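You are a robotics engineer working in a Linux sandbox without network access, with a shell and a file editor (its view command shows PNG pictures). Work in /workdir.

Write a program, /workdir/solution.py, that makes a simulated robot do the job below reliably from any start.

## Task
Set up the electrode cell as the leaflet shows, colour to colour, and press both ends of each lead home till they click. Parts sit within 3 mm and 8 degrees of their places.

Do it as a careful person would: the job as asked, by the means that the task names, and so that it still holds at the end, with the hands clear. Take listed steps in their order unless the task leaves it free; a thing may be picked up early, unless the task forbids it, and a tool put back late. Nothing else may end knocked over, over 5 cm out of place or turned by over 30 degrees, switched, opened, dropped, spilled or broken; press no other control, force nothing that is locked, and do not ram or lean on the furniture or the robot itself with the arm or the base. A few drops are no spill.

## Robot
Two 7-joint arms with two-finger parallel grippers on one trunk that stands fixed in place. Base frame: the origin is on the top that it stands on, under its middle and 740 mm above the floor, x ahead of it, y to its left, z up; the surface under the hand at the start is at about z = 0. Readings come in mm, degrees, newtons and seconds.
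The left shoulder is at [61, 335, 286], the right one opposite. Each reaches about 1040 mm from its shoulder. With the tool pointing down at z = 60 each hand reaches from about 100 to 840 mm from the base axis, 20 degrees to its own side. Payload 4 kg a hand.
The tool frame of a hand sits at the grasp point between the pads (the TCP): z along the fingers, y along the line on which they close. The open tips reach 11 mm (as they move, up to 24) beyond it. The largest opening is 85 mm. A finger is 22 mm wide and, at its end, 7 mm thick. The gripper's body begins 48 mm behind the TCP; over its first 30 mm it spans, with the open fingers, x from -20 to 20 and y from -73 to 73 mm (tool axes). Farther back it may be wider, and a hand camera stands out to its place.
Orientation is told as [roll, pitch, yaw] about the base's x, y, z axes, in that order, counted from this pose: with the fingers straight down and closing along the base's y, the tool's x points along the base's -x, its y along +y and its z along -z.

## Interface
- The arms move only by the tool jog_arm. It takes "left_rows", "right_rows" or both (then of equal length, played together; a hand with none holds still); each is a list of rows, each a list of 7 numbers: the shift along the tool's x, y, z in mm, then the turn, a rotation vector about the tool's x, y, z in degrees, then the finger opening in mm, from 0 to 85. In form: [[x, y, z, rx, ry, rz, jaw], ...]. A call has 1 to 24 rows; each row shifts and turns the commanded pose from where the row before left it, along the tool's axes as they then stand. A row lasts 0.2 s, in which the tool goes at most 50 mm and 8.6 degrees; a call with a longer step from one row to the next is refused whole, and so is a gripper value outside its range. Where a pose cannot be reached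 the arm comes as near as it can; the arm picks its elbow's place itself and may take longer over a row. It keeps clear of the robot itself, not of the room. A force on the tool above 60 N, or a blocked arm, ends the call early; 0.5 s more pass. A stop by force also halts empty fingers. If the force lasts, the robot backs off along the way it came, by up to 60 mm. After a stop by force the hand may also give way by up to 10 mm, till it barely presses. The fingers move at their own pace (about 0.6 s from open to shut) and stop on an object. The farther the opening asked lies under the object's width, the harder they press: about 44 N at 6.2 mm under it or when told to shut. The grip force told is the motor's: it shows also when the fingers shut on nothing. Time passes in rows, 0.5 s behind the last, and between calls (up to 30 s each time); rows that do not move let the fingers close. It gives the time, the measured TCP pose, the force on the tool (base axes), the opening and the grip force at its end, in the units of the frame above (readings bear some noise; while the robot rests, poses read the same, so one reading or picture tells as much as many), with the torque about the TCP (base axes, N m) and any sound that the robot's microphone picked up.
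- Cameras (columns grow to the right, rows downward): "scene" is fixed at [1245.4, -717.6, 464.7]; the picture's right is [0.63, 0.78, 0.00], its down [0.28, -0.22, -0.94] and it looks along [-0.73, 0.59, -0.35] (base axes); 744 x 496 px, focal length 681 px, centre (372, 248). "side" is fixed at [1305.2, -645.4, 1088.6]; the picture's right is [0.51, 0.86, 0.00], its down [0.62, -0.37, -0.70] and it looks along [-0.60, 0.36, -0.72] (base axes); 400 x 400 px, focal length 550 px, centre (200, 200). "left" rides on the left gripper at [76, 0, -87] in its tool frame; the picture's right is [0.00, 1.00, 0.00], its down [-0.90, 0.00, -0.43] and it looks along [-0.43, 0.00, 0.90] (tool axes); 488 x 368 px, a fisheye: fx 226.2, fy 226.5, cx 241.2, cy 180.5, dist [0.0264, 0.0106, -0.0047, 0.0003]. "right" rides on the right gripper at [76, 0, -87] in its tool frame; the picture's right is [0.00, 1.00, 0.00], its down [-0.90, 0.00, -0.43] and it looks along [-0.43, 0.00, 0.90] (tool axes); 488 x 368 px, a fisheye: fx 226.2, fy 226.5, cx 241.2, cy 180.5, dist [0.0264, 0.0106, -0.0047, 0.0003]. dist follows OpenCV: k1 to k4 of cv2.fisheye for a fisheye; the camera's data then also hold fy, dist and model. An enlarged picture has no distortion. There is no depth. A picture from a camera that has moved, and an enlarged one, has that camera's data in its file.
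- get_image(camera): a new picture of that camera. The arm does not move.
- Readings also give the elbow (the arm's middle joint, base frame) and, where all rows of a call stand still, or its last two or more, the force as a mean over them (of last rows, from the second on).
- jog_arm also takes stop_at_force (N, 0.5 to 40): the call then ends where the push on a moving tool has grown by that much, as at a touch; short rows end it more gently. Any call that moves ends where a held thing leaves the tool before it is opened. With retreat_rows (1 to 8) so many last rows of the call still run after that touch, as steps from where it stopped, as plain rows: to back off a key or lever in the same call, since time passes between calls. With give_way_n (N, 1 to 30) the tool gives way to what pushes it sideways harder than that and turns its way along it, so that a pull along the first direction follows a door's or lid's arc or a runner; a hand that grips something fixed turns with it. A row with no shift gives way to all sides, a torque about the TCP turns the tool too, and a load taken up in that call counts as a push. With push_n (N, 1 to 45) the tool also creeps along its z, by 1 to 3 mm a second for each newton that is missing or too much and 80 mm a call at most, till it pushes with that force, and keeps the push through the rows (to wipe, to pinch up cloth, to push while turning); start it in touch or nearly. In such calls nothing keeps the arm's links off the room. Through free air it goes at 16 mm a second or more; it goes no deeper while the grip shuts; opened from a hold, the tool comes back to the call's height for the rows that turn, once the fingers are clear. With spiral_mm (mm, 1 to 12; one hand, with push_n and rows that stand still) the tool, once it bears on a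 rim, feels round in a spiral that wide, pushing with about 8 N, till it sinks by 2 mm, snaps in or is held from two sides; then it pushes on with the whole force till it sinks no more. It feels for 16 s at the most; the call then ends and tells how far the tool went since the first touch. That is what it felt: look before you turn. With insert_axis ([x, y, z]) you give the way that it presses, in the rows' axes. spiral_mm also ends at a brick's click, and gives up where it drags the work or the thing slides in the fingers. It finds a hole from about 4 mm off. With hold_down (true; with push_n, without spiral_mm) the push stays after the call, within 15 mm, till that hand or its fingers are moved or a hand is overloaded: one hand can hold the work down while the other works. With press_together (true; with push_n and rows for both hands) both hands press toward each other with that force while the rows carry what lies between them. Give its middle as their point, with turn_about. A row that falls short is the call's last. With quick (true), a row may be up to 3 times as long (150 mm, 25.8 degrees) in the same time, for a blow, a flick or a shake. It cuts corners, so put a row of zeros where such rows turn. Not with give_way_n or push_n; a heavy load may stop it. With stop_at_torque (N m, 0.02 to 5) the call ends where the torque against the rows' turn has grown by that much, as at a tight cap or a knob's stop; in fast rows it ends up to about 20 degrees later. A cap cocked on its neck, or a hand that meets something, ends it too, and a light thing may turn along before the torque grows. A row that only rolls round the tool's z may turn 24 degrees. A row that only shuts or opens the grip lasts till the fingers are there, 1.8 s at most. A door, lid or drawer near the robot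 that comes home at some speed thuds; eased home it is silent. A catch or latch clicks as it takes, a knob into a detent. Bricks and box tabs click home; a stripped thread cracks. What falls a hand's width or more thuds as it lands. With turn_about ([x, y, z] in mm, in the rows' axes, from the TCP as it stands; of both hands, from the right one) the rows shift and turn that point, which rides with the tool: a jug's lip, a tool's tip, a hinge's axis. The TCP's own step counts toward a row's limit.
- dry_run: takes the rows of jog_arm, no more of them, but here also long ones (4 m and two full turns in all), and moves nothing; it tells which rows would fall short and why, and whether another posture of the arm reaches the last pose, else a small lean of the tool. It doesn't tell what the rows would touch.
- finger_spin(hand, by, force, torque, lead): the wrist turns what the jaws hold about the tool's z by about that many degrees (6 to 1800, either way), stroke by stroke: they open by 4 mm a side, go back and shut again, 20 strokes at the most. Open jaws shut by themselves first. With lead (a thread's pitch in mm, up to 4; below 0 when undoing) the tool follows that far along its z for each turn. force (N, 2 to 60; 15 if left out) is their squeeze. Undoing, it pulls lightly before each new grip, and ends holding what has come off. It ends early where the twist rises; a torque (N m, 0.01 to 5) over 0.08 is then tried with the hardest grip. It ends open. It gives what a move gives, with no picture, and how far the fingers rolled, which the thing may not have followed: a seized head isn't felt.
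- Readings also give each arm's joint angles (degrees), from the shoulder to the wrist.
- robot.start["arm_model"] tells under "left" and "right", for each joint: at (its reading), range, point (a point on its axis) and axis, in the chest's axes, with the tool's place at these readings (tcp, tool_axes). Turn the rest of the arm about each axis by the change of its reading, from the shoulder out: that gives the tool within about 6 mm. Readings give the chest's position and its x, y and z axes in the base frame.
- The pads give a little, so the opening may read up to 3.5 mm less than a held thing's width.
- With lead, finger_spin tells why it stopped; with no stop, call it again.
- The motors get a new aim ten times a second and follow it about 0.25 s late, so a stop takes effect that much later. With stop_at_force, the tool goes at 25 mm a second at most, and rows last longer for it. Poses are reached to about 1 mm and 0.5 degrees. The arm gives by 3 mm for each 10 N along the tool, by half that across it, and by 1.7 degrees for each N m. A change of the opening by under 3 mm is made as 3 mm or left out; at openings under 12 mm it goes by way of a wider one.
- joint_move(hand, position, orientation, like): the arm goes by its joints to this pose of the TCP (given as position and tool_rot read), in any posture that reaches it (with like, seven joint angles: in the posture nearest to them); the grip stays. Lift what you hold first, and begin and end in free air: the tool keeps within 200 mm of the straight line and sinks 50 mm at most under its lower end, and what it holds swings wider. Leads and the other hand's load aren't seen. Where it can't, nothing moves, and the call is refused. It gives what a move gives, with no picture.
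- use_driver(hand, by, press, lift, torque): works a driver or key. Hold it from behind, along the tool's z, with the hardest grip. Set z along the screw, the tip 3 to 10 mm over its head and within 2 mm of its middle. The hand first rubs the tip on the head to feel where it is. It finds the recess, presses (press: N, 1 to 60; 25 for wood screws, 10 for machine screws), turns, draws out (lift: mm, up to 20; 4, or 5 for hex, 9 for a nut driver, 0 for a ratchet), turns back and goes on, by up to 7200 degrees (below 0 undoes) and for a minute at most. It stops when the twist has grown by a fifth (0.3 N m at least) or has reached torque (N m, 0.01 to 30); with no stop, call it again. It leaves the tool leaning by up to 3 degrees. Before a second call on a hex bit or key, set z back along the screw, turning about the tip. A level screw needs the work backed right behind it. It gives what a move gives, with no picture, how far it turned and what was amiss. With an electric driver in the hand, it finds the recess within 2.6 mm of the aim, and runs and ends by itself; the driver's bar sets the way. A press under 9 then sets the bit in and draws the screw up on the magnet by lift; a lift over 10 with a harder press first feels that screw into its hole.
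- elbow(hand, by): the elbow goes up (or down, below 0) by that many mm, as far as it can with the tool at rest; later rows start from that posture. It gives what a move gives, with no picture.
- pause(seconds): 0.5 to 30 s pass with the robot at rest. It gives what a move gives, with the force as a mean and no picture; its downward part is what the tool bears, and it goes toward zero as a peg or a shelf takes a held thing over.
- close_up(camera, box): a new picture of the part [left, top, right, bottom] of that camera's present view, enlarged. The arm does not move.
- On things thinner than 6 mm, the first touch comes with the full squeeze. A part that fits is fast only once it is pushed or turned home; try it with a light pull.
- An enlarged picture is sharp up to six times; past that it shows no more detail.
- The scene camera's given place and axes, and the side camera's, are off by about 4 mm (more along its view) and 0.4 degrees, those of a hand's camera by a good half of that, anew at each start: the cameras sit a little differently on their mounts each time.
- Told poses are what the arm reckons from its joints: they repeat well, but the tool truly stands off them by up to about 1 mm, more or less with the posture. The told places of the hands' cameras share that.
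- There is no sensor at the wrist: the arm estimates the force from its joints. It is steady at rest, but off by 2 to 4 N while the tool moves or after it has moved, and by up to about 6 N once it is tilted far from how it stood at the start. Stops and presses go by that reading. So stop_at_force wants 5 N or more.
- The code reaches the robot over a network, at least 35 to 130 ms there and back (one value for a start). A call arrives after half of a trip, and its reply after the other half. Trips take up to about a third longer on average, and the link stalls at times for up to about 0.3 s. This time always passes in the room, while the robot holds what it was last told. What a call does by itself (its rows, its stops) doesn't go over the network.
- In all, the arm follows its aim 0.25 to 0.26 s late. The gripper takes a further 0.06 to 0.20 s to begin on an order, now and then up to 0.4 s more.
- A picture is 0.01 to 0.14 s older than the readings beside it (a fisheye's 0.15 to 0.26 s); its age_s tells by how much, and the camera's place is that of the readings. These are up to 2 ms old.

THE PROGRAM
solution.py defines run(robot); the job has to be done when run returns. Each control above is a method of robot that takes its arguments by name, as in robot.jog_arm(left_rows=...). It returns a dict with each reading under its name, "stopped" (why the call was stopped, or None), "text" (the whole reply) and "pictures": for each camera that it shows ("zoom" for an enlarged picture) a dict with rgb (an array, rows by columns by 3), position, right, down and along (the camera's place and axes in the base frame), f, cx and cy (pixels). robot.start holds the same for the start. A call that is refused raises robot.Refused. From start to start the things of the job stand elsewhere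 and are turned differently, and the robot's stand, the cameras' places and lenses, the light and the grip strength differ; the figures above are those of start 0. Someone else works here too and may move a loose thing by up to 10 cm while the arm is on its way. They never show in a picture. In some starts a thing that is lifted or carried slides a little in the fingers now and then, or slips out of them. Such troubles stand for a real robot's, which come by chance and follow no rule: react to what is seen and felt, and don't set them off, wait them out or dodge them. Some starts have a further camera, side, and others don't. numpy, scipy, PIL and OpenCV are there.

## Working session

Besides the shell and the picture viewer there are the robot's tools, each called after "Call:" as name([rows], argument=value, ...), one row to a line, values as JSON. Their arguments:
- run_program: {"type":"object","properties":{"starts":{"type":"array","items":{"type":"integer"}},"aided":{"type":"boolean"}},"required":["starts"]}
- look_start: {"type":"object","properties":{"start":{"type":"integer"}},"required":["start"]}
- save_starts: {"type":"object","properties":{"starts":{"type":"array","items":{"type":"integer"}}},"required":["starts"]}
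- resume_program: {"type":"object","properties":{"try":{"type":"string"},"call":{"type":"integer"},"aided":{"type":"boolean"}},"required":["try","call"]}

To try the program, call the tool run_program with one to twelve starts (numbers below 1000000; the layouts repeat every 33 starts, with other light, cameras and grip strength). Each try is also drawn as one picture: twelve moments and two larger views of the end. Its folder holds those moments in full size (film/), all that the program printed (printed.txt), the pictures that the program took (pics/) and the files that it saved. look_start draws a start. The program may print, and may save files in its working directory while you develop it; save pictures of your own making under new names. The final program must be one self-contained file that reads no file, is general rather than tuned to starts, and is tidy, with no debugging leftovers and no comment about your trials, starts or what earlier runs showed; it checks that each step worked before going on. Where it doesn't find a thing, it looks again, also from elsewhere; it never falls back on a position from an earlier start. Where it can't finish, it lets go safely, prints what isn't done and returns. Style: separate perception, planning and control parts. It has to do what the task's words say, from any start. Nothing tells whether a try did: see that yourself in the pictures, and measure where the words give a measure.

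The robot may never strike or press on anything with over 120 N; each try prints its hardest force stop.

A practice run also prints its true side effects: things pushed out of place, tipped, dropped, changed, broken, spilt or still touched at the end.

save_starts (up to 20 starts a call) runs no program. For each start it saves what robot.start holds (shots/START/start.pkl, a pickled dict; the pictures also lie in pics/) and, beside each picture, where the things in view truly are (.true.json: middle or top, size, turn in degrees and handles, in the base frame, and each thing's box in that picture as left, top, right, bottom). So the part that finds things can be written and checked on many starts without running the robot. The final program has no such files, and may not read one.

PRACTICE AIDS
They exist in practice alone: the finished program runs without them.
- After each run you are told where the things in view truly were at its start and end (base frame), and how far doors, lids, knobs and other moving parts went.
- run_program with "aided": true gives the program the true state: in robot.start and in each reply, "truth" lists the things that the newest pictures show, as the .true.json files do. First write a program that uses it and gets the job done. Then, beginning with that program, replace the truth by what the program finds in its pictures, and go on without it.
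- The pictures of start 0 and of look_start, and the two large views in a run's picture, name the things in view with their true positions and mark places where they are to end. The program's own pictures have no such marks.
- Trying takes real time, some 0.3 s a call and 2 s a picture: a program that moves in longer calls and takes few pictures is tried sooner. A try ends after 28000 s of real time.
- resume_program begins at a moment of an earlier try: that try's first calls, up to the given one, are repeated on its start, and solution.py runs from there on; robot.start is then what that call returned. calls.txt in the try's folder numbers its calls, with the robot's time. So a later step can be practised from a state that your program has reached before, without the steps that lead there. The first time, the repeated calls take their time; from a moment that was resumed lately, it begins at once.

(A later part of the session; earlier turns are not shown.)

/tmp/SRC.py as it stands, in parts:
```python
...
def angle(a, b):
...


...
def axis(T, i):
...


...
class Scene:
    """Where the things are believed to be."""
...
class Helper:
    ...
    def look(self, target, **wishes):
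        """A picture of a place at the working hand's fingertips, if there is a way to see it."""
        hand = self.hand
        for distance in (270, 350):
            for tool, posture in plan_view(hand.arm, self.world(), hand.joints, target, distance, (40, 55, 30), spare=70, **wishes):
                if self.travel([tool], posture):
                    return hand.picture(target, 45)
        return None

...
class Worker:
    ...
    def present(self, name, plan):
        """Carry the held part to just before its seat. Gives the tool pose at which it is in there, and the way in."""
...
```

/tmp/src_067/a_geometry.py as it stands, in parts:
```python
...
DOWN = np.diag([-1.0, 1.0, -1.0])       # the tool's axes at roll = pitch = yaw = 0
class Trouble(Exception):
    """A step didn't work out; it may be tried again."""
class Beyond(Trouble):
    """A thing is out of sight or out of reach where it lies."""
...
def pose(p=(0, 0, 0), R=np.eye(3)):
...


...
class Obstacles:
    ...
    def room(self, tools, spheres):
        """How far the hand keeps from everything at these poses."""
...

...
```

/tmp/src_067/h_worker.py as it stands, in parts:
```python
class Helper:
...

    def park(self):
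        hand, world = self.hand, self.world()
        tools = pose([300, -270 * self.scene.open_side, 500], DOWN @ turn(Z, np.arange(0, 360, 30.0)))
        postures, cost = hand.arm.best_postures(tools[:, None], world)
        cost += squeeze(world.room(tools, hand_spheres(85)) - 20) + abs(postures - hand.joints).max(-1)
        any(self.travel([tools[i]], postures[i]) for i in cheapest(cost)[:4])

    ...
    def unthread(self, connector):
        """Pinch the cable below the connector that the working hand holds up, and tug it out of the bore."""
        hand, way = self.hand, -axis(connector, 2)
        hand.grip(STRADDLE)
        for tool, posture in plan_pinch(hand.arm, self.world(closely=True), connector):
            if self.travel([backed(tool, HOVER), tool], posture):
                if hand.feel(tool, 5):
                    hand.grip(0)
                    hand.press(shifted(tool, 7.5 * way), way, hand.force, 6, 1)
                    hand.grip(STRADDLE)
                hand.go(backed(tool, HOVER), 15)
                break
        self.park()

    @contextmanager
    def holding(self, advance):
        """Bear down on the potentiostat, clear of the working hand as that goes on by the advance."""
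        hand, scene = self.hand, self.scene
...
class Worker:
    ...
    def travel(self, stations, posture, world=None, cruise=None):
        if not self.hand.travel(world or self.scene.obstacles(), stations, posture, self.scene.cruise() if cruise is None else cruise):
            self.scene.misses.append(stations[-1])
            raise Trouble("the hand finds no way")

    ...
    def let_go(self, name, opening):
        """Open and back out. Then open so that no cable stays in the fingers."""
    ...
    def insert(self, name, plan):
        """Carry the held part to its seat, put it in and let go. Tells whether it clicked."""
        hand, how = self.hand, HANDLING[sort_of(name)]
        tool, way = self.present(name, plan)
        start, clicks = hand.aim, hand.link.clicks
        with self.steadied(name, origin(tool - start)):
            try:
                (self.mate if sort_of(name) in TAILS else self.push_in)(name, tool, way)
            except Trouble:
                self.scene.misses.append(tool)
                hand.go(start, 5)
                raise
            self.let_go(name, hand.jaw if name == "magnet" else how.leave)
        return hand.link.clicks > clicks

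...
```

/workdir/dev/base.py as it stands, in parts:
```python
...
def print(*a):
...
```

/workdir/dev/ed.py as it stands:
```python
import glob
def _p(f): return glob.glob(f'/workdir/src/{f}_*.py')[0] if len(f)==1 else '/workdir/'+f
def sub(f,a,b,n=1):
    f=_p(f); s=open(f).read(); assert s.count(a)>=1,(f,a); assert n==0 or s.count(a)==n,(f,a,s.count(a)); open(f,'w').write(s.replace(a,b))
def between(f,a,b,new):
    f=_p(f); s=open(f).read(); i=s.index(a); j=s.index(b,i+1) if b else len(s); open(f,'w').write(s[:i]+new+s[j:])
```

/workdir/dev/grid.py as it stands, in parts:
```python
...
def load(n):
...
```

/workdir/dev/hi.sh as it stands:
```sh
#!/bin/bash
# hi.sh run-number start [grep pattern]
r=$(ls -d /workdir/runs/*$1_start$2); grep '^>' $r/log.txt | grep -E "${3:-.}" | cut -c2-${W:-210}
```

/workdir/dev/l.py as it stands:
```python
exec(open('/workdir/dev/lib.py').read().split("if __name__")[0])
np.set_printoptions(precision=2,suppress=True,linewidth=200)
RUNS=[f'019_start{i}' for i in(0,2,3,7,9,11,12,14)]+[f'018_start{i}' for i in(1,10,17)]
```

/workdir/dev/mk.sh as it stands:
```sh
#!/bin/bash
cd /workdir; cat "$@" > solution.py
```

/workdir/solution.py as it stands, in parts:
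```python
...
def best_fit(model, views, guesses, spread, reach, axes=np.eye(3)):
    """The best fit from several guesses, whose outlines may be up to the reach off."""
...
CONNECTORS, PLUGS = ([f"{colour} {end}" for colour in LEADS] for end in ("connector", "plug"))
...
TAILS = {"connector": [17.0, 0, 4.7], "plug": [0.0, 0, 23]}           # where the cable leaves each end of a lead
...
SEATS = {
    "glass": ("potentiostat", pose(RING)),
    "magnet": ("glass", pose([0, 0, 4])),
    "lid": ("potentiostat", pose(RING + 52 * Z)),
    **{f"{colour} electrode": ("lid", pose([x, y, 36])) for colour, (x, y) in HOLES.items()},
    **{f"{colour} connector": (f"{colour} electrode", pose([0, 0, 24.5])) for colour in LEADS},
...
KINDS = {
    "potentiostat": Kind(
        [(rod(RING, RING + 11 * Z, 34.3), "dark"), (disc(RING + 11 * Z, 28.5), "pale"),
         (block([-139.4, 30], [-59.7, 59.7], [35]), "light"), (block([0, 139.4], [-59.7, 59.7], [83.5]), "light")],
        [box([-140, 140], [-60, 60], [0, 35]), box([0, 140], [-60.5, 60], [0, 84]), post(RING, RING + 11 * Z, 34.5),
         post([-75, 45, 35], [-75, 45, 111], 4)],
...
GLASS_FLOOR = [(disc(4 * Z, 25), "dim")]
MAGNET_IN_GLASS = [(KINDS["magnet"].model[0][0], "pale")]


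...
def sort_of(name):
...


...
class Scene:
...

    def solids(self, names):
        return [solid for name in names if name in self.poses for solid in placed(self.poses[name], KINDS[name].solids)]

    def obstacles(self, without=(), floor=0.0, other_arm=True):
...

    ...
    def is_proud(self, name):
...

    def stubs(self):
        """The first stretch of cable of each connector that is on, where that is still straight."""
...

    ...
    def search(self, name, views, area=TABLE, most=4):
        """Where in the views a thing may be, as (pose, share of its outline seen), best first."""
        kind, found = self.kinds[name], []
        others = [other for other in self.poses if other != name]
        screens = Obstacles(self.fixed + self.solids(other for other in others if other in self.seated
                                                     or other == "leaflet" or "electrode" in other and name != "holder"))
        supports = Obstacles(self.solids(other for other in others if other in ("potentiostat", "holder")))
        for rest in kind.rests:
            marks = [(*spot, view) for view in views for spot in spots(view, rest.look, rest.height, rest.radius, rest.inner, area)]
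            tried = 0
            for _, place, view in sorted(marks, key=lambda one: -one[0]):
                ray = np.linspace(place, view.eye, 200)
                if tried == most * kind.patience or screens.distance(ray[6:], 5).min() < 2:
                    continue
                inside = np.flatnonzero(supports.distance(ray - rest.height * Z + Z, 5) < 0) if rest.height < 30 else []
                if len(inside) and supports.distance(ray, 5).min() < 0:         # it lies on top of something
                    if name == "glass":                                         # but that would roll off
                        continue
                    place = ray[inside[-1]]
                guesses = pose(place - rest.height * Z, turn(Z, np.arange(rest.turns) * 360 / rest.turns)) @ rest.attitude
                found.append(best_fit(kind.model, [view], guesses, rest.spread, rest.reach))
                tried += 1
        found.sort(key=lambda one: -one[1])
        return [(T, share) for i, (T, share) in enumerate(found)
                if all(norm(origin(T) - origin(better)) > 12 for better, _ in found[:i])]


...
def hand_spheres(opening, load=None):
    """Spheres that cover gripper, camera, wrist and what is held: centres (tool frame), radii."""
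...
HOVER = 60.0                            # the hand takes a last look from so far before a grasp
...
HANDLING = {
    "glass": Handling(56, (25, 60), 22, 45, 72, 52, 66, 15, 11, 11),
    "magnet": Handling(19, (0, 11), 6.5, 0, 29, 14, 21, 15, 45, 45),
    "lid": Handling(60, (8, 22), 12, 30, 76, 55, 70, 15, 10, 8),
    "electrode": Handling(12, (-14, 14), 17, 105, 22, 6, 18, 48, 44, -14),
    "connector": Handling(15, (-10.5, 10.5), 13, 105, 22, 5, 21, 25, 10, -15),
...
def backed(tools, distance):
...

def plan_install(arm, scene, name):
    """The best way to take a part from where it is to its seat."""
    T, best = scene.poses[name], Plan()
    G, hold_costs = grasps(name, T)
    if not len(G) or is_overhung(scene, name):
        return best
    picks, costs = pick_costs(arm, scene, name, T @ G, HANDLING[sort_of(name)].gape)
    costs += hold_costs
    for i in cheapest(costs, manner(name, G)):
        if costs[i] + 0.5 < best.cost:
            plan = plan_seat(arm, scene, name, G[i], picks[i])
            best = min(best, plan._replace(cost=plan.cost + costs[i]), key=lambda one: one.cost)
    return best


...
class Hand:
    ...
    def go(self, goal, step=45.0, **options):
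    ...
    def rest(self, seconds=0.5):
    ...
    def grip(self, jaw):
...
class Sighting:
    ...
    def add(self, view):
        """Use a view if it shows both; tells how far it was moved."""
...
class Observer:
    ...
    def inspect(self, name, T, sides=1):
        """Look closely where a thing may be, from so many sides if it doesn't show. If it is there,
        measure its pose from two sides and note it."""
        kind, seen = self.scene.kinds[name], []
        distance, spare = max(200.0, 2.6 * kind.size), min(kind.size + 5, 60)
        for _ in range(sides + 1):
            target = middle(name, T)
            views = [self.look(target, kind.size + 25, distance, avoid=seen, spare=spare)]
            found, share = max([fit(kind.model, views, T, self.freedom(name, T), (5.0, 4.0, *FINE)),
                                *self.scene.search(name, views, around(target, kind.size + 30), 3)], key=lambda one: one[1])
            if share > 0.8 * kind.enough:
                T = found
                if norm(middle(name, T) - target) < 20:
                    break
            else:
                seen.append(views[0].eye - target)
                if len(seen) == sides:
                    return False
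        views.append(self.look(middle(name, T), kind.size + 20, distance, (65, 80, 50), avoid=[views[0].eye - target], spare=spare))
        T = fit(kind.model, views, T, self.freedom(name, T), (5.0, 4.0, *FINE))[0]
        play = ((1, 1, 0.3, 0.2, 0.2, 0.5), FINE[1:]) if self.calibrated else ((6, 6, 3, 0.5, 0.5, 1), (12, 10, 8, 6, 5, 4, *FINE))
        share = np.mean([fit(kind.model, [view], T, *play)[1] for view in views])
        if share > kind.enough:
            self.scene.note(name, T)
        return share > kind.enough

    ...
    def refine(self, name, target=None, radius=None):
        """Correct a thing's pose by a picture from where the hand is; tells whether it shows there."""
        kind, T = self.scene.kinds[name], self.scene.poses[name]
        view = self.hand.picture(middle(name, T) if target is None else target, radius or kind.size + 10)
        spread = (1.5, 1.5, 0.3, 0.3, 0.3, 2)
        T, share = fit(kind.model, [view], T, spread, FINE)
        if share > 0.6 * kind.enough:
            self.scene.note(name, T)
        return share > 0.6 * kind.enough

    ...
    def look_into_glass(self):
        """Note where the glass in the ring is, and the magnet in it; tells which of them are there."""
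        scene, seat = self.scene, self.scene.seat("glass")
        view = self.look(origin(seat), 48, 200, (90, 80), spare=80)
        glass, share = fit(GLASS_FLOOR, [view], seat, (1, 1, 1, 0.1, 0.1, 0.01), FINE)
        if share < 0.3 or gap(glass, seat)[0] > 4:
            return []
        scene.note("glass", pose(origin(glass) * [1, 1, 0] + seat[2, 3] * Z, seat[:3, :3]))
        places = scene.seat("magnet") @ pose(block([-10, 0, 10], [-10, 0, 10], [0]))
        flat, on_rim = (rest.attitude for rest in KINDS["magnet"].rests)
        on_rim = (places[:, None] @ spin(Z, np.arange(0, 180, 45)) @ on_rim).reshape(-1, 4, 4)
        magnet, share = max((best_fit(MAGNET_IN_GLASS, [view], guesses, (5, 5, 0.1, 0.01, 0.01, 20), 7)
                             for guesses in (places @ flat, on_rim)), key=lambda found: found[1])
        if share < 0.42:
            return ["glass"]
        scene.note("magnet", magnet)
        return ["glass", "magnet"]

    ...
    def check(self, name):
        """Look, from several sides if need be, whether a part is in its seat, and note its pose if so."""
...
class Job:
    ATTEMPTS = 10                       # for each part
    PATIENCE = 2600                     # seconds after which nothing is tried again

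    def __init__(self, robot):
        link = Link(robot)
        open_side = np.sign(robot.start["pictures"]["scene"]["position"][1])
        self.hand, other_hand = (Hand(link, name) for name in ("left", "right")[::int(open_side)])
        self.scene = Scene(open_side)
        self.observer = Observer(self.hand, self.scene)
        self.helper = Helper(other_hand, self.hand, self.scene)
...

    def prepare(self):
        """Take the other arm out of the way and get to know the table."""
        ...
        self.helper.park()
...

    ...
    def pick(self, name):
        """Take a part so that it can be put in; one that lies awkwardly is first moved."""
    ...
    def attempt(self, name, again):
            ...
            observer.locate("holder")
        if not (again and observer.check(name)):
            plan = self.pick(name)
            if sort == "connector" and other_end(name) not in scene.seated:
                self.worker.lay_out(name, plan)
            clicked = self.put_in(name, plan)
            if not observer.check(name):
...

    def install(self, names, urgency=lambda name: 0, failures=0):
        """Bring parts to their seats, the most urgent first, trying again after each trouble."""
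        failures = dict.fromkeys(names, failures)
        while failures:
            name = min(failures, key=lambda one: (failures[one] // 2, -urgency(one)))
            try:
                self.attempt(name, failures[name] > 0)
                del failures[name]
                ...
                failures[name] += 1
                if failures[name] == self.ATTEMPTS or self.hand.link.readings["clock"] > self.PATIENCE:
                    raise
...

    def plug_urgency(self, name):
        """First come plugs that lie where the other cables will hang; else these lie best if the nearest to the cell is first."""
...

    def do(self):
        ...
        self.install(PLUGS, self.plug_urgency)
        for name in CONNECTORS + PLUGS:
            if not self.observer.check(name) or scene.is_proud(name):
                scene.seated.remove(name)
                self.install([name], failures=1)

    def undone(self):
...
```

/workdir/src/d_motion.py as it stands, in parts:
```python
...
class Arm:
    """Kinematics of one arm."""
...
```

```bash
cd /workdir; cat dev/t55.py; python dev/t55.py 2>&1 | head -40; dev/hi.sh 067 162 | cut -c1-200 | head -40; cat dev/dbg.py
```

```text
exec(open('/workdir/dev/l.py').read())
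for f in sorted(glob.glob('/workdir/runs/067_start162/v/v0[12]*inspect-magnet.pkl'))[:22]:
    v=loadv(f); t=np.array(v.truth['stirring magnet']['centre'],float); T=pose(t-5.5*Z+[1,-1,0])
    if not v.shows(t[None]).all(): 
        c=v.eye+axis(v.camera,2)*((v.eye[2]-40)/-axis(v.camera,2)[2]); T=pose(c-5*Z); tag='false'
    else: tag='true'
    print(v.name[:5],tag,origin(T),[round(best_fit(m,[v],T@pose(block([-4,4],[-4,4],[0])),(4,4,1,.3,.3,.01),6)[1],2) for m in (KINDS['magnet'].model,MAGNET_IN_GLASS)])
v0111 true [ 418.  -168.    35.5] [np.float64(0.3), np.float64(0.51)]
v0114 true [ 418.  -168.    35.5] [np.float64(0.52), np.float64(0.74)]
v0117 true [ 418.  -168.    35.5] [np.float64(0.35), np.float64(0.54)]
v0120 false [376.98 -49.35  35.  ] [np.float64(0.04), np.float64(0.12)]
v0135 true [ 418.  -168.    35.5] [np.float64(0.38), np.float64(0.73)]
v0138 true [ 418.  -168.    35.5] [np.float64(0.51), np.float64(0.75)]
v0141 true [ 418.  -168.    35.5] [np.float64(0.38), np.float64(0.65)]
v0144 false [ 650.9  -125.45   35.  ] [np.float64(0.01), np.float64(0.04)]
v0147 false [ 630.27 -163.81   35.  ] [np.float64(0.01), np.float64(0.04)]
v0150 false [627.53 -71.64  35.  ] [np.float64(0.14), np.float64(0.18)]
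v0153 false [633.17 -79.31  35.  ] [np.float64(0.08), np.float64(0.18)]
v0168 true [ 418.  -168.    35.5] [np.float64(0.31), np.float64(0.52)]
v0171 true [ 418.  -168.    35.5] [np.float64(0.49), np.float64(0.71)]
v0174 true [ 418.  -168.    35.5] [np.float64(0.34), np.float64(0.55)]
v0177 false [470.82 -69.38  35.  ] [np.float64(0.16), np.float64(0.22)]
v0180 false [471.74 -42.77  35.  ] [np.float64(0.04), np.float64(0.14)]
v0183 false [627.23 -50.66  35.  ] [np.float64(0.15), np.float64(0.22)]
v0186 false [428.3  -77.99  35.  ] [np.float64(0.19), np.float64(0.21)]
v0204 false [ 237.35 -175.12   35.  ] [np.float64(0.21), np.float64(0.32)]
v0214 false [419.47 -76.96  35.  ] [np.float64(0.0), np.float64(0.0)]
v0218 false [ 628.26 -182.14   35.  ] [np.float64(0.13), np.float64(0.17)]
v0221 false [ 633.68 -136.09   35.  ] [np.float64(0.01), np.float64(0.04)]
#4 park   
#18 survey  = [4] 
#18 find_leaflet  = [608.5 204.8   0.1]z[-0.0, 0.0, 1.0]y-13.6 0.48 
 sketch potentiostat [ 534.1 -115.2    0. ]z[-0.0, -0.0, 1.0]y0.2 true#18 [530, -118, 56] y0 t0
 sketch holder [226.7 -20.2   0.2]z[0.0, -0.0, 1.0]y-2.5 true#12 [224, -26, 27] y-3 t0
 sketch lid [ 215.5 -213.9   -0. ]z[0.0, 0.0, 1.0]y0.5 true#18 [216, -206, 11] y-17 t0
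 sketch glass [ 489.6 -296.     0. ]z[-0.0, 0.0, 1.0]y0.0 true#18 [485, -298, 30] y149 t0
 sketch magnet [ 492.1 -216.2   -0. ]z[-0.0, 0.0, 1.0]y-0.0 true#18 [487, -218, 6] y28 t0
 sketch blue plug [779.6  19.2   5.9]z[0.8, 0.59, 0.01]y-8.0 true#18 [774, 20, 6] y127 t90
 sketch green plug [ 854.6 -262.7    6.1]z[0.96, 0.29, 0.05]y-3.6 true#18 [847, -256, 6] y-81 t90
 sketch red plug [ 869.5 -149.1    5.9]z[1.0, 0.08, 0.01]y50.0 true#18 [863, -144, 6] y101 t90
 sketch blue connector [ 752.1 -141.9   10.6]z[-0.01, -0.03, 1.0]y-0.0 true#18 [744, -139, 8] y-145 t90
 sketch green connector [ 645.4 -353.6    7.7]z[0.77, -0.64, -0.0]y-151.5 true#18 [637, -358, 6] y-127 t90
 sketch red connector [679.5  34.4   7.8]z[-0.96, -0.27, 0.07]y-171.2 true#18 [676, 33, 7] y-74 t90
      share 0.42
      share 0.43
      share 0.74
      share 0.74
#24 inspect potentiostat = True [ 534.6 -121.9   -0.2]z[0.0, -0.0, 1.0]y-0.4 d[ 0.6 -6.7 -0.2] true#24 [530, -118, 56] y0 t0 
      share 0.81
      share 0.68
      share 0.73
      share 0.72
      share 0.65
      share 0.68
 calib [ 2.1 -2.7  0.2] [0.07, 0.04, 0.04] [[455.9, -119.0, 45.4], [456.0, -118.6, 45.8], [455.6, -118.7, 45.1]] [[455.7, -118.3, 46.3], [455.6, -118.4, 46.3], [455.8, -118.5, 45.8]]
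#45 calibrate   
      share 0.77
      share 0.64
      share 0.80
      share 0.59
#51 inspect potentiostat = True [ 530.6 -118.5   -0.1]z[-0.0, -0.0, 1.0]y0.1 d[-4.1  3.3  0.2] true#51 [530, -118, 56] y0 t0 
#52 align_scene_camera   
      share 0.23
      share 0.43
      share 0.41
      share 0.48
#58 inspect holder = True [225.4 -26.6   0.5]z[0.0, -0.0, 1.0]y-2.5 d[-1.3 -6.4  0.3] true#58 [224, -26, 27] y-3 t0 
      share 0.80
      share 0.59


# ---- dev harness ----
import pickle, builtins, time, os, functools, traceback
np.set_printoptions(precision=1,suppress=True,linewidth=200)
def log(*a):
    with open('log.txt','a') as f: builtins.print(*a,file=f)
T0=time.time(); LIMIT=[1700,70]
TAG=['']; COUNT=[0]; TRUTH={}; CLOCK=[0]
_call=Link.call
def call(self,control,**kw):
    if COUNT[0]>LIMIT[0] or time.time()-T0>LIMIT[1]*60: raise RuntimeError('dev limit')
    try: r=_call(self,control,**kw)
    except Trouble as e:
        log('> REFUSED',e)
        if control!='joint_move': raise RuntimeError(str(e))
        raise
    COUNT[0]+=1; CLOCK[0]=r.get('clock',CLOCK[0])
    for t in r.get('truth',[]) or []: TRUTH[t['name']]=dict(t,n=COUNT[0])
    extra=[x[:150] for x in r['text'].split('\n') if x and not x.startswith(('left_','right_','chest','clock','right joints','left joints'))] if control not in('get_image','close_up') else []
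    h=kw.get('hand') or ('left' if 'left_rows' in kw else 'right')
    if control in('jog_arm','joint_move'):
        opts={k:(np.round(v,2).tolist() if k=='insert_axis' else v) for k,v in kw.items() if k not in('left_rows','right_rows','hand','position','orientation','like')}
        log(f"  #{COUNT[0]} t{r['clock']} {control[:5]} {h[0]}{len(kw.get(h+'_rows',[]))}",r[h+'_position'],np.round(r[h+'_tool_rot']).astype(int).tolist(),'F',r[h+'_force'],'o',r[h+'_opening'],opts or '',extra or '')
    return r
Link.call=call
_view=Hand.view
def view(self,picture):
    v=_view(self,picture)
    n=f"v{COUNT[0]:04d}_{TAG[0].replace(' ','-')}"
    os.makedirs('v',exist_ok=True)
    pic={k:x for k,x in picture.items() if k!='rgb'}; pic['png']=cv2.imencode('.png',picture['rgb'][...,::-1],[cv2.IMWRITE_PNG_COMPRESSION,1])[1]
    pickle.dump(dict(pic=pic,hand=self.name,tool=self.pose,opening=self.opening,correction=self.correction,cast=self.cast,truth=dict(TRUTH),clock=CLOCK[0],
        far=WORKER[0].observer.scene_camera.correction if WORKER else None,poses=dict(SCENE[0].poses) if SCENE else {},seated=set(SCENE[0].seated) if SCENE else set(),held=getattr(WORKER[0],'held',None) if WORKER else None),open('v/'+n+'.pkl','wb'))
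    return v
Hand.view=view
SCENE=[]; WORKER=[]
_ji=Job.__init__
def ji(self,robot):
    os.makedirs('v',exist_ok=True); s={k:robot.start[k] for k in('arm_model','chest position','chest axes')}
    s['pictures']={k:{**p,'rgb':p['rgb'].shape} for k,p in robot.start['pictures'].items()}; pickle.dump(s,open('v/start.pk','wb'))
    _ji(self,robot); SCENE.append(self.scene); WORKER.append(self.worker)
    pickle.dump(s,open('v/start.pk','wb'))
    for t in robot.start.get('truth',[]): TRUTH[t['name']]=dict(t,n=0)
Job.__init__=ji
def scene_pic(link,target,radius,tag,cam='scene'):
    p=link.robot.start['pictures'][cam]; v=(target-p['position'])@frame(p['along'],p['right']); c=np.array([p['cx'],p['cy']])+p['f']*v[:2]/v[2]; h=p['f']*radius/v[2]
    r=link.call('close_up',camera=cam,box=[int(x) for x in (*np.maximum(c-h,0),*np.minimum(c+h,[744,496]))])['pictures']['zoom']
    pic={k:x for k,x in r.items() if k!='rgb'}; pic['png']=cv2.imencode('.png',r['rgb'][...,::-1])[1]; W=WORKER[0]
    pickle.dump(dict(pic=pic,hand=cam,tool=W.hand.pose,opening=W.hand.opening,correction=np.eye(4),cast=np.ones(3),truth=dict(TRUTH),clock=CLOCK[0],poses=dict(SCENE[0].poses),seated=set(SCENE[0].seated),held=W.held),open(f'v/v{COUNT[0]:04d}_{tag}.pkl','wb'))
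TN={'holder':'electrode holder','glass':'glass cell','magnet':'stirring magnet','lid':'cell lid','yellow electrode':'yellow gas tube'}
def tr(name):
    t=TRUTH.get(TN.get(name,name))
    return f"true#{t['n']} {np.array(t['centre']).astype(int).tolist()} y{t['yaw']:.0f} t{t['tilt']}" if t else ''
def fmt(x):
    if isinstance(x,np.ndarray) and x.shape!=(4,4): return str(x) if x.shape==(3,) else ''
    if isinstance(x,Cord): return 'z'+str(x.places[::4,2].round().astype(int).tolist())+' e'+str(np.minimum(x.errors[::4],9).round().astype(int).tolist())
    if isinstance(x,Hoist): return f'Hoist({x.cost:.1f}'+(')' if x.tool is None else f' at {origin(x.tool)} hang {x.hang:.0f} to {origin(x.touchdown)})')
    if isinstance(x,Plan): return f"Plan({x.cost:.1f})" if x.grasp is None else f"Plan({x.cost:.1f} tilt {np.degrees(np.arctan2(x.grasp[2,0],-x.grasp[2,2])):.0f} G{origin(x.grasp)} to {fmt(x.goal)})"
    if isinstance(x,np.ndarray) and x.shape==(4,4): return f"{origin(x)}z{np.round(axis(x,2),2).tolist()}y{np.degrees(np.arctan2(x[1,0],x[0,0])):.1f}"
    if isinstance(x,(float,np.floating)): return f"{x:.2f}"
    if isinstance(x,list): return f'[{len(x)}]'
    if isinstance(x,tuple): return ' '.join(map(fmt,x))
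    return str(x)[:60]
DEPTH=[0]
def trace(owner,fn,tag=True,pose_=True,pre=False):
    f=getattr(owner,fn) if owner else globals()[fn]
    def g(*a,**k):
        name=next((x for x in a if isinstance(x,str)),''); old=TAG[0]; P=SCENE[0].poses if SCENE else {}; was=P.get(name)
        if tag: TAG[0]=f"{fn}-{name}"
        if pre: log('>'+' '*DEPTH[0]+f"#{COUNT[0]} {fn} {name} ...")
        DEPTH[0]+=1; t=time.process_time()
        try: r=f(*a,**k)
        except Trouble as e:
            log('>'+' '*(DEPTH[0]-1)+f"#{COUNT[0]} {fn} {name} TROUBLE {e}",tr(name)); raise
        except Exception as e:
            log('>'+' '*(DEPTH[0]-1)+f"#{COUNT[0]} {fn} {name} EXC {e!r}",[f'{f.name}:{f.lineno}' for f in traceback.extract_tb(e.__traceback__)][-4:]); raise
        finally: DEPTH[0]-=1; TAG[0]=old
        now=P.get(name); t=time.process_time()-t
        log('>'+' '*DEPTH[0]+f"#{COUNT[0]} {fn} {name}",'' if r is None else '= '+fmt(r),*([fmt(now),f"d{origin(now)-origin(was)}" if was is not None and now is not was else '',tr(name)] if pose_ and now is not None else []),f'cpu{t:.0f}' if t>3 else '')
        return r
    setattr(owner,fn,g) if owner else globals().__setitem__(fn,g)
for fn in('inspect','inspect_end','inspect_cord','sight','align_scene_camera','refine','in_hand','survey','calibrate','check','find_sockets'):
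    if hasattr(Observer,fn): trace(Observer,fn)
for fn in('take','insert','let_go','put_down','drag','press_home','fetch','hoist','lay_out','tether'):
    if hasattr(Worker,fn): trace(Worker,fn,pose_=fn=='let_go')
trace(Helper,'unthread',False,False)
for fn in('attempt','shake_out'):
    if hasattr(Job,fn): trace(Job,fn,pose_=False)
trace(Helper,'park',False,False); trace(Hand,'hold_down',False,False)
for fn in('plan_install','plan_overturn','plan_fetch','plan_hoist','plan_nudge','find_leaflet'):
    if fn in globals(): trace(None,fn,False,False)
_sk=Observer.sketch
def sk(self,names,*a,**k):
    _sk(self,names,*a,**k)
    for n in names: log('> sketch',n,fmt(self.scene.poses.get(n)),tr(n))
Observer.sketch=sk
_fit=fit
def fit(*a,**k):
    r=_fit(*a,**k)
    if traceback.extract_stack(limit=2)[0].name not in('best_fit','<genexpr>','<listcomp>','calibrate'): log(f'>      share {r[1]:.2f}')
    return r
_lu=Hand.line_up
def lu(self,goal,way,d):
    a=_lu(self,goal,way,d); e=origin(self.pose-goal); GOAL[0]=goal; return a
Hand.line_up=lu
GOAL=[None]; CURVE=[]
_pr=Hand.press
def pr(self,goal,way,idle,*a):
    g=self.go; cur=[]
    def note(): F=self.force-idle; cur.append(f"{origin(goal-self.pose)@way:.1f}:{-F@way:.0f}"+(f"/{norm(F-way*(F@way)):.0f}" if norm(F-way*(F@way))>4 else '')+('!' if 'heard' in self.link.reply['text'] else ''))
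    def go(*a,**k): r=g(*a,**k); note(); return r
    note(); self.go=go; e=origin(self.pose-goal)
    try: r=_pr(self,goal,way,idle,*a)
    finally: del self.go
    log('>     press',e-way*(e@way),' '.join(cur[-9:])); return r
Hand.press=pr
_sp=SceneCamera.picture
def sp(self,target,radius):
    c=self.link.close_up; got=[]; self.link.close_up=lambda *a:(got.append(c(*a)),got[0])[1]
    try: v=_sp(self,target,radius)
    finally: del self.link.close_up
    r=got[0]; pic={k:x for k,x in r.items() if k!='rgb'}; pic['png']=cv2.imencode('.png',r['rgb'][...,::-1],[cv2.IMWRITE_PNG_COMPRESSION,1])[1]; W=WORKER[0]; t=W.hand.pose
    pickle.dump(dict(pic=pic,hand='scene',tool=t,opening=W.hand.opening,correction=invert(t)@self.correction@t,cast=self.cast,truth=dict(TRUTH),clock=CLOCK[0],poses=dict(SCENE[0].poses),seated=set(SCENE[0].seated),held=W.held),open(f"v/v{COUNT[0]:04d}_far{TAG[0].replace(' ','-')}.pkl",'wb'))
    return v
SceneCamera.picture=sp
_si=Observer.sight
def si(self,name,held,helper):
    r=_si(self,name,held,helper); t=TRUTH.get(name); h=TRUTH.get(SEATS[name][0]); P=self.hand.pose@r
    s=f">   sight moved {origin(r-held)} {gap(r,held)[1]:.0f}deg"
    if t and h and name in CONNECTORS:
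        e=origin(P-self.scene.seat(name))[:2]-(np.array(t['centre'])-3.5*heading(t['yaw'])-h['centre'])[:2]; s+=f" err {e} true tilt {t['tilt']} believed {angle(axis(P,2),Z):.0f}"
    log(s); return r
Observer.sight=si
_fe=Scene.find_ends
def fe(self,*a):
    r=_fe(self,*a); log('>      ends',r,self.doubtful or '',*(['WEDGED',self.wedged] if self.wedged else []),*(['THREADED',self.threaded] if self.threaded else []),[len(x) for x in self.cables.values()]); return r
Scene.find_ends=fe
_ph=plan_install
def plan_install(arm,scene,name,_f=_ph):
    if sort_of(name) in TAILS: pickle.dump(({k:v for k,v in scene.__dict__.items() if k!='kinds'},name),open(f'v/plan{COUNT[0]}.pk','wb'))
    return _f(arm,scene,name)
_sk2=Hand.seek
def sk2(self,way):
    a=self.pose; _sk2(self,way); log(f'>     seek from {origin(GOAL[0]-a)@way:.1f} to {origin(GOAL[0]-self.pose)@way:.1f}',origin(self.pose-a))
Hand.seek=sk2
_cal=calibrate
def calibrate(series,h):
    c=_cal(series,h); log('> calib',origin(c@CAMERA)-origin(CAMERA),np.round(rotvec(c[:3,:3]),2).tolist(),*[np.array([carry(t@c@invert(t),s) for t,s in S]).round(1).tolist() for S in series]); return c
_tv=Hand.travel
def tv(self,world,stations,posture,cruise=0.0):
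    r=_tv(self,world,stations,posture,cruise)
    if not r:
        log('>     no route',self.name,origin(self.aim),origin(stations[0]))
        pickle.dump(dict(solids=world.solids,sp=self.spheres(),start=self.aim,q=self.joints,st=stations,po=posture,cruise=cruise,hand=self.name),open(f'v/route{COUNT[0]}.pk','wb'))
    return r
Hand.travel=tv
_run=run
def run(robot):
    try: _run(robot)
    except Exception as e: log('> EXC',repr(e),[f'{f.name}:{f.lineno}' for f in traceback.extract_tb(e.__traceback__)][-7:]); builtins.print('EXC',repr(e))
    log('> end cpu',round(time.process_time()),'clock',CLOCK[0])
```

```bash
cd /workdir; dev/hi.sh 067 181 | cut -c1-210 | grep -n -i -E "let_go|WEDGED|THREAD|attempt|take|check" | tail -50
```

```text
120: #220 check red electrode = True [ 471.5 -129.5  123.2]z[0.0, -0.01, 1.0]y1.0 d[ 0.1  1.8 -0.3] true#220 [470, -130, 106] y-111 t0 
121:#220 attempt red electrode  
125: #229 take green electrode  
130:  #242 let_go green electrode  [ 444.2 -131.2  123.2]z[-0.0, 0.01, 1.0]y-49.4  true#242 [443, -131, 106] y-50 t0 
132: #245 check green electrode = True [ 444.  -130.2  122.9]z[0.01, -0.01, 1.0]y1.8 d[-0.2  1.  -0.3] true#245 [443, -131, 106] y-50 t0 
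133:#245 attempt green electrode  
137:      ends ['green connector']  WEDGED {'green connector'} [300, 72, 11]
138:      ends ['green connector']  WEDGED {'green connector'} [300, 72, 11]
140:      ends ['red connector']  WEDGED {'green connector', 'red connector'} [0, 27, 97]
142:      ends ['green connector']  WEDGED {'green connector', 'red connector'} [136, 74, 19]
144:      ends ['green plug']  WEDGED {'green connector', 'red connector'} [107, 210, 132]
145:      ends ['green plug']  WEDGED {'green connector', 'red connector'} [77, 159, 223]
150:  #318 take green plug  
152:   #331 let_go green plug  [ 521.9 -256.8   25. ]z[0.96, -0.28, 0.0]y74.0  true#331 [521, -262, 10] y50 t70 
156:      ends ['blue connector']  WEDGED {'green connector', 'red connector'} [140, 42, 26]
157:      ends ['blue connector']  WEDGED {'green connector', 'red connector'} [140, 42, 26]
159:      ends ['green connector'] {'green connector'} WEDGED {'red connector'} [0, 152, 0]
161:      ends ['red connector'] {'green connector'} WEDGED {'red connector'} [0, 231, 87]
171:  #392 take blue connector  
172:   #401 let_go blue connector  [ 401.7 -256.5    6.6]z[0.9, -0.44, -0.0]y63.8  true#401 [409, -249, 10] y104 t91 
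182:  #423 take blue connector  
183:   #432 let_go blue connector  [ 642.  -331.     7.1]z[-0.26, 0.97, 0.0]y-164.9  true#432 [635, -331, 9] y-173 t90 
192:  #450 take blue connector  
193:   #459 let_go blue connector  [ 702.2 -329.6    6.2]z[-0.9, 0.44, -0.0]y-116.2  true#459 [704, -326, 11] y-140 t92 
202: #481 take blue connector  
227:  #586 let_go blue connector  [ 472.3 -103.6  148.2]z[-0.0, -0.0, 1.0]y156.5  true#586 [420, -100, 147] y-109 t64 
233: #599 check blue connector = False [ 472.3 -103.6  148.2]z[-0.0, -0.0, 1.0]y156.5  true#599 [354, -57, 10] y-60 t84 
234:#599 attempt blue connector TROUBLE the blue connector isn't in its seat true#599 [354, -57, 10] y-60 t84
238: #611 check blue connector = False [ 472.3 -103.6  148.2]z[-0.0, -0.0, 1.0]y156.5  true#611 [354, -57, 10] y-60 t84 
240:      ends ['blue connector'] {'green connector', 'blue plug', 'blue connector'} THREADED {'blue connector'} [182, 0, 0]
241:      ends ['blue connector'] {'green connector', 'blue plug', 'blue connector'} THREADED {'blue connector'} [182, 0, 0]
246:  #641 take blue connector  
247:   #650 let_go blue connector  [ 581.9 -296.4    8.5]z[-0.9, -0.43, 0.0]y116.2  true#650 [611, -289, 7] y-65 t86 
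250:      ends ['blue connector'] {'green connector', 'blue plug'} THREADED {'blue connector'} [256, 262, 212]
256: #668 take blue connector  
259:  #687 unthread   
298:#775 attempt blue connector TROUBLE the blue connector doesn't go in true#775 [474, -100, 176] y28 t3
299: #784 let_go blue connector  [ 609.7 -285.7    8.4]z[0.92, 0.39, 0.01]y-66.6  true#784 [610, -287, 8] y-68 t92 
301:      ends ['green connector'] {'blue plug'} THREADED {'blue connector'} [295, 211, 16]
306: #802 take green connector  
330:  #874 let_go green connector  [ 443.  -130.2  146. ]z[0.01, 0.01, 1.0]y-133.5  true#874 [450, -129, 92] y-12 t113 
336: #888 check green connector = False [ 443.  -130.2  146. ]z[0.01, 0.01, 1.0]y-133.5  true#888 [450, -129, 92] y-12 t113 
337:#888 attempt green connector TROUBLE the green connector isn't in its seat true#888 [450, -129, 92] y-12 t113
341: #900 check green connector = False [ 443.  -130.2  146. ]z[0.01, 0.01, 1.0]y-133.5  true#900 [450, -129, 92] y-12 t113 
342:      ends ['green plug'] {'blue plug'} THREADED {'blue connector'} [194, 290, 185]
344:      ends ['green plug'] {'blue plug'} THREADED {'blue connector'} [122, 207, 42]
346:      ends ['green plug'] {'blue plug'} THREADED {'blue connector'} [251, 235, 213]
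348:      ends ['green plug'] {'blue plug'} THREADED {'blue connector'} [219, 119, 267]
352:      ends ['green plug'] {'blue plug'} THREADED {'blue connector'} [189, 136, 213]
355:#963 attempt green connector EXC RuntimeError('dev limit') ['<genexpr>:1730', 'follow:1654', 'jog:1647', 'call:2654']
```

```bash
cd /workdir; cat > /tmp/e2.py <<'E'
exec(open('/workdir/dev/ed.py').read())
# 1: the magnet on top of something
sub('c','''MAGNET_IN_GLASS = [(KINDS["magnet"].model[0][0], "pale")]
''','''PALE_MAGNET = KINDS["magnet"]._replace(model=[(KINDS["magnet"].model[0][0], "pale")], enough=0.45)
''')
sub('g','best_fit(MAGNET_IN_GLASS, [view]','best_fit(PALE_MAGNET.model, [view]')
sub('c','''    def solids(self, names):
''','''    def kind(self, name, T):
        """How a thing looks at this pose. The magnet stands out less anywhere but on the table."""
        return PALE_MAGNET if name == "magnet" and T[2, 3] > 25 else self.kinds[name]

    def solids(self, names):
''')
sub('c','''found.append(best_fit(kind.model, [view], guesses, rest.spread, rest.reach))''',
 '''found.append(best_fit(self.kind(name, guesses[0]).model, [view], guesses, rest.spread, rest.reach))''')
sub('g','''        kind, seen = self.scene.kinds[name], []
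        distance, spare''','''        kind, seen = self.scene.kind(name, T), []
        distance, spare''')
sub('g','''            if share > 0.8 * kind.enough:
                T = found
''','''            if share > 0.8 * self.scene.kind(name, found).enough:
                T, kind = found, self.scene.kind(name, found)
''')
sub('g','''        kind, T = self.scene.kinds[name], self.scene.poses[name]
        view =''','''        T = self.scene.poses[name]
        kind = self.scene.kind(name, T)
        view =''')
# 2
sub('h','''            raise Trouble("the hand finds no way")''','''            raise Beyond("the hand finds no way")''')
sub('h','''    def park(self):
        hand, world = self.hand, self.world()
        tools = pose([300, -270 * self.scene.open_side, 500], DOWN''','''    def park(self, aside=270, height=500):
        hand, world = self.hand, self.world()
        tools = pose([300, -aside * self.scene.open_side, height], DOWN''')
sub('h','''                hand.go(backed(tool, HOVER), 15)
                break
        self.park()
''','''                hand.go(backed(tool, HOVER), 15)
                self.park(0, 400)                         # should the lead hang on a finger, it comes off within reach
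                hand.grip(85)
                hand.rest(2)
                break
        self.park()
''')
# 3
sub('h','''            self.let_go(name, hand.jaw if name == "magnet" else how.leave)
''','''            self.let_go(name, hand.jaw if name == "magnet" else plan_release(self.scene, name, hand.pose))
''')
sub('e','''def plan_install(arm, scene, name):''','''def plan_release(scene, name, tool):
    """The opening to leave a seated part with. For a connector it is wider if there is room, lest a loop of cable be drawn along."""
    leave, tools = HANDLING[sort_of(name)].leave, backed(tool, np.arange(0, 51, 10)[:, None])
    worlds = scene.obstacles([name, SEATS[name][0]], -5), scene.stubs()
    return next((leave + more for more in (12, 6) if name in CONNECTORS
                 and min(world.room(tools, hand_spheres(leave + more)).min() for world in worlds) > 3), leave)


def plan_install(arm, scene, name):''')
# 4, 6
sub('i','''        if not (again and observer.check(name)):
            plan = self.pick(name)
''','''        if not (again and observer.check(name)):
            if again and sort == "connector":
                self.restore(SEATS[name][0])
            plan = self.pick(name)
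''')
sub('i','''        for name in CONNECTORS + PLUGS:
            if not self.observer.check(name) or scene.is_proud(name):
                scene.seated.remove(name)
                self.install([name], failures=1)
''','''        for name in CONNECTORS + PLUGS:
            self.restore(name)
''')
sub('i','''    def plug_urgency(self, name):''','''    def restore(self, name):
        """Look whether a part is still in its seat, and put it in again if it isn't."""
        if not self.observer.check(name) or sort_of(name) in TAILS and self.scene.is_proud(name):
            self.scene.seated.discard(name)
            self.install([name], failures=1)
        self.scene.seated.add(name)

    def plug_urgency(self, name):''')
sub('i','''        while failures:
            name = min(''','''        while failures:
            if self.is_late():
                raise Trouble("it takes too long")
            name = min(''')
sub('i','''self.ATTEMPTS or self.hand.link.readings["clock"] > self.PATIENCE:''','''self.ATTEMPTS or self.is_late():''')
sub('i','''    def prepare(self):''','''    def is_late(self):
        return self.hand.link.readings["clock"] > self.PATIENCE

    def prepare(self):''')
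sub('i','''    PATIENCE = 2600                     # seconds after which nothing is tried again''','''    PATIENCE = 2400                     # seconds after which no more attempts are begun''')
E
python /tmp/e2.py; grep -n "class Beyond" -B6 -A6 src/a_geometry.py; dev/mk.sh src/*.py; python -m pyflakes solution.py; grep -n "how" src/h_worker.py | sed -n 1,60p | grep -n "def insert" ; sed -n '/def insert/,/return hand.link.clicks/p' src/h_worker.py; grep -n "def room" -A14 src/a_geometry.py; cat dev/l.py
```

```text
25-
26-
27-class Trouble(Exception):
28-    """A step didn't work out; it may be tried again."""
29-
30-
31:class Beyond(Trouble):
32-    """A thing is out of sight or out of reach where it lies."""
33-
34-
35-SETBACKS = (Trouble, ValueError, LookupError, cv2.error)        # the others come of a picture too poor to work with
36-
37-
    def insert(self, name, plan):
        """Carry the held part to its seat, put it in and let go. Tells whether it clicked."""
        hand, how = self.hand, HANDLING[sort_of(name)]
        tool, way = self.present(name, plan)
        start, clicks = hand.aim, hand.link.clicks
        with self.steadied(name, origin(tool - start)):
            try:
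                (self.mate if sort_of(name) in TAILS else self.push_in)(name, tool, way)
            except Trouble:
                self.scene.misses.append(tool)
                hand.go(start, 5)
                raise
            self.let_go(name, hand.jaw if name == "magnet" else plan_release(self.scene, name, hand.pose))
        return hand.link.clicks > clicks
176:    def room(self, tools, spheres):
177-        """How far the hand keeps from everything at these poses."""
178-        return np.minimum(self.clearance(carry(tools, spheres[0]), spheres[1]), self.leash[1] - norm(origin(tools) - self.leash[0]))
179-
180-    def hides(self, points, eye):
181-        """Whether something stands between points and an eye."""
182-        rays = points[..., None, :] + np.linspace(0.08, 1, 36)[:, None] ** 2 * (eye - points)[..., None, :]
183-        return self.distance(rays, 5).min(-1) < 0.3
184-
185-    def in_sight(self, eyes, target, spare=18.0):
186-        """Whether nothing stands between the eyes and a target, its near surroundings aside."""
187-        reach = norm(eyes - target)[..., None, None]
188-        steps = spare + np.linspace(0, 1, 24)[:, None] ** 1.5 * (reach - spare)
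189-        return self.clearance(target + unit(eyes - target)[..., None, :] * steps, 7.0) > 0
190-
exec(open('/workdir/dev/lib.py').read().split("if __name__")[0])
np.set_printoptions(precision=2,suppress=True,linewidth=200)
RUNS=[f'019_start{i}' for i in(0,2,3,7,9,11,12,14)]+[f'018_start{i}' for i in(1,10,17)]
python3.13: No module named pyflakes
```

```bash
cd /workdir; python - <<'E'
exec(open('/workdir/dev/ed.py').read())
sub('h','''        hand, how = self.hand, HANDLING[sort_of(name)]
        tool, way = self.present(name, plan)
''','''        hand = self.hand
        tool, way = self.present(name, plan)
''')
E
dev/mk.sh src/*.py; cat dev/lib.py | head -40; ls runs/067_start162/v | head -30; cat > dev/t58.py <<'E'
exec(open('/workdir/dev/l.py').read())
from multiprocessing import Pool
def one(f):
    D=os.path.dirname(f)+'/'; d,name=pickle.load(open(f,'rb'))
    if name not in CONNECTORS: return
    st=pickle.load(open(D+'start.pk','rb')); sc=Scene(d['open_side']); sc.__dict__.update(d)
    h='left' if sc.open_side>0 else 'right'
    arm=Arm(st['arm_model'][h],pose(st['chest position'],np.array(st['chest axes']).T))
    p=plan_install(arm,sc,name)
    if p.cost>12: return
    return f[14:], name, len(sc.seated.intersection(CONNECTORS)), round(angle(axis(p.grasp,2),-Z)), plan_release(sc,name,p.goal@p.grasp), plan_release(sc,'glass',p.goal@p.grasp)
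with Pool(8) as P:
    for r in P.map(one,sorted(glob.glob('/workdir/runs/067*/v/plan*.pk'))[::3]):
        if r: print(*r)
E
python dev/t58.py
```

```text
import pickle,glob,sys,time,os
def src(*names):
    return ''.join(open(f).read() for f in sorted(glob.glob('/workdir/src/*.py')) if not names or os.path.basename(f)[0] in names)
open('/tmp/SRC.py','w').write(src()); exec(compile(src(),'/tmp/SRC.py','exec'))
from PIL import Image
CAST={}; CORR={}
def raw(f):
    d=pickle.load(open(f,'rb')); p=d['pic']; p['rgb']=np.ascontiguousarray(cv2.imdecode(p['png'],1)[...,::-1]); return d
def loadv(f,correction=None):
    d=raw(f); p=d['pic']; run=f.split('/')[-3]
    if 'cast' not in d:
        if run not in CAST: CAST[run]=colour_cast(raw(sorted(glob.glob(os.path.dirname(f)+'/*_tile.pkl'))[1])['pic']['rgb'])
        d['cast']=CAST[run]
    v=View(p,d['tool']@(CORR.get(run,d['correction']) if correction is None else correction)@invert(d['tool']),d['cast']); v.rgb=p['rgb']; v.tool=d['tool']; v.opening=d['opening']
    v.truth=d['truth']; v.hand=d['hand']; v.name=os.path.basename(f)[:-4]; v.file=f; v.clock=d['clock']
    return v
def views(run,tag='',correction=None): return [loadv(f,correction) for f in sorted(glob.glob(f'/workdir/runs/{run}/v/v*_{tag}*.pkl'))]
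def tile(ims,cols,scale=1,out='/tmp/v.png',names=None):
    ims=[(np.clip(i,0,1)*255).astype(np.uint8) if i.dtype!=np.uint8 else i for i in ims]
    ims=[np.dstack([i]*3) if i.ndim==2 else i for i in ims]
    ims=[cv2.resize(i,None,fx=scale,fy=scale,interpolation=cv2.INTER_AREA if scale<1 else cv2.INTER_CUBIC) if scale!=1 else i.copy() for i in ims]
    H=max(i.shape[0] for i in ims);W=max(i.shape[1] for i in ims); rows=(len(ims)+cols-1)//cols
    s=np.zeros((H*rows,W*cols,3),np.uint8)
    for k,i in enumerate(ims):
        if names: cv2.putText(i,str(names[k]),(2,12),0,.42,(255,255,0))
        s[k//cols*H:k//cols*H+i.shape[0],k%cols*W:k%cols*W+i.shape[1]]=i
    Image.fromarray(s).save(out)
def dots(im,v,P,col=(0,255,255),r=1):
    for u in v.project(np.asarray(P,float).reshape(-1,3)):
        if np.all(np.abs(u)<5000): cv2.circle(im,tuple((u*16).astype(int).tolist()),r*12,col,-1,cv2.LINE_AA,4)
    return im
def show(v,model,T,im=None,col=(0,255,255),count=160):
    im=v.rgb.copy() if im is None else im
    return dots(im,v,carry(T,outline(model,carry(invert(T),v.eye),count)[0]),col)
if __name__=='__main__':
    V=[v for t in sys.argv[4:] or [''] for v in views(sys.argv[1],t)]
    tile([v.rgb for v in V],int(sys.argv[2]),float(sys.argv[3]),names=[v.name for v in V])
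start.pk
v0009_survey-.pkl
v0012_survey-.pkl
v0015_survey-.pkl
v0018_survey-.pkl
v0021_inspect-potentiostat.pkl
v0024_inspect-potentiostat.pkl
v0029_calibrate-.pkl
v0032_calibrate-.pkl
v0035_calibrate-.pkl
v0039_calibrate-.pkl
v0042_calibrate-.pkl
v0045_calibrate-.pkl
v0048_inspect-potentiostat.pkl
v0051_inspect-potentiostat.pkl
v0052_faralign_scene_camera-.pkl
v0055_inspect-holder.pkl
v0058_inspect-holder.pkl
v0061_inspect-glass.pkl
v0064_inspect-glass.pkl
v0068_refine-glass.pkl
v0076_in_hand-glass.pkl
v0086_check-glass.pkl
v0089_inspect-magnet.pkl
v0092_inspect-magnet.pkl
v0096_refine-magnet.pkl
v0105_check-magnet.pkl
v0108_attempt-magnet.pkl
v0111_inspect-magnet.pkl
v0114_inspect-magnet.pkl
067_start133/v/plan415.pk green connector 1 90 27 66
067_start141/v/plan404.pk green connector 1 75 27 66
067_start152/v/plan680.pk green connector 1 75 33 66
067_start152/v/plan770.pk red connector 1 90 21 66
067_start155/v/plan591.pk green connector 1 90 21 66
067_start158/v/plan488.pk green connector 0 60 27 66
067_start158/v/plan603.pk red connector 1 75 33 66
067_start159/v/plan664.pk green connector 1 90 21 66
067_start159/v/plan790.pk red connector 2 75 33 66
067_start160/v/plan507.pk red connector 2 75 33 66
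067_start170/v/plan471.pk green connector 1 90 21 66
067_start181/v/plan472.pk blue connector 0 45 21 66
067_start183/v/plan645.pk red connector 1 60 27 66
```

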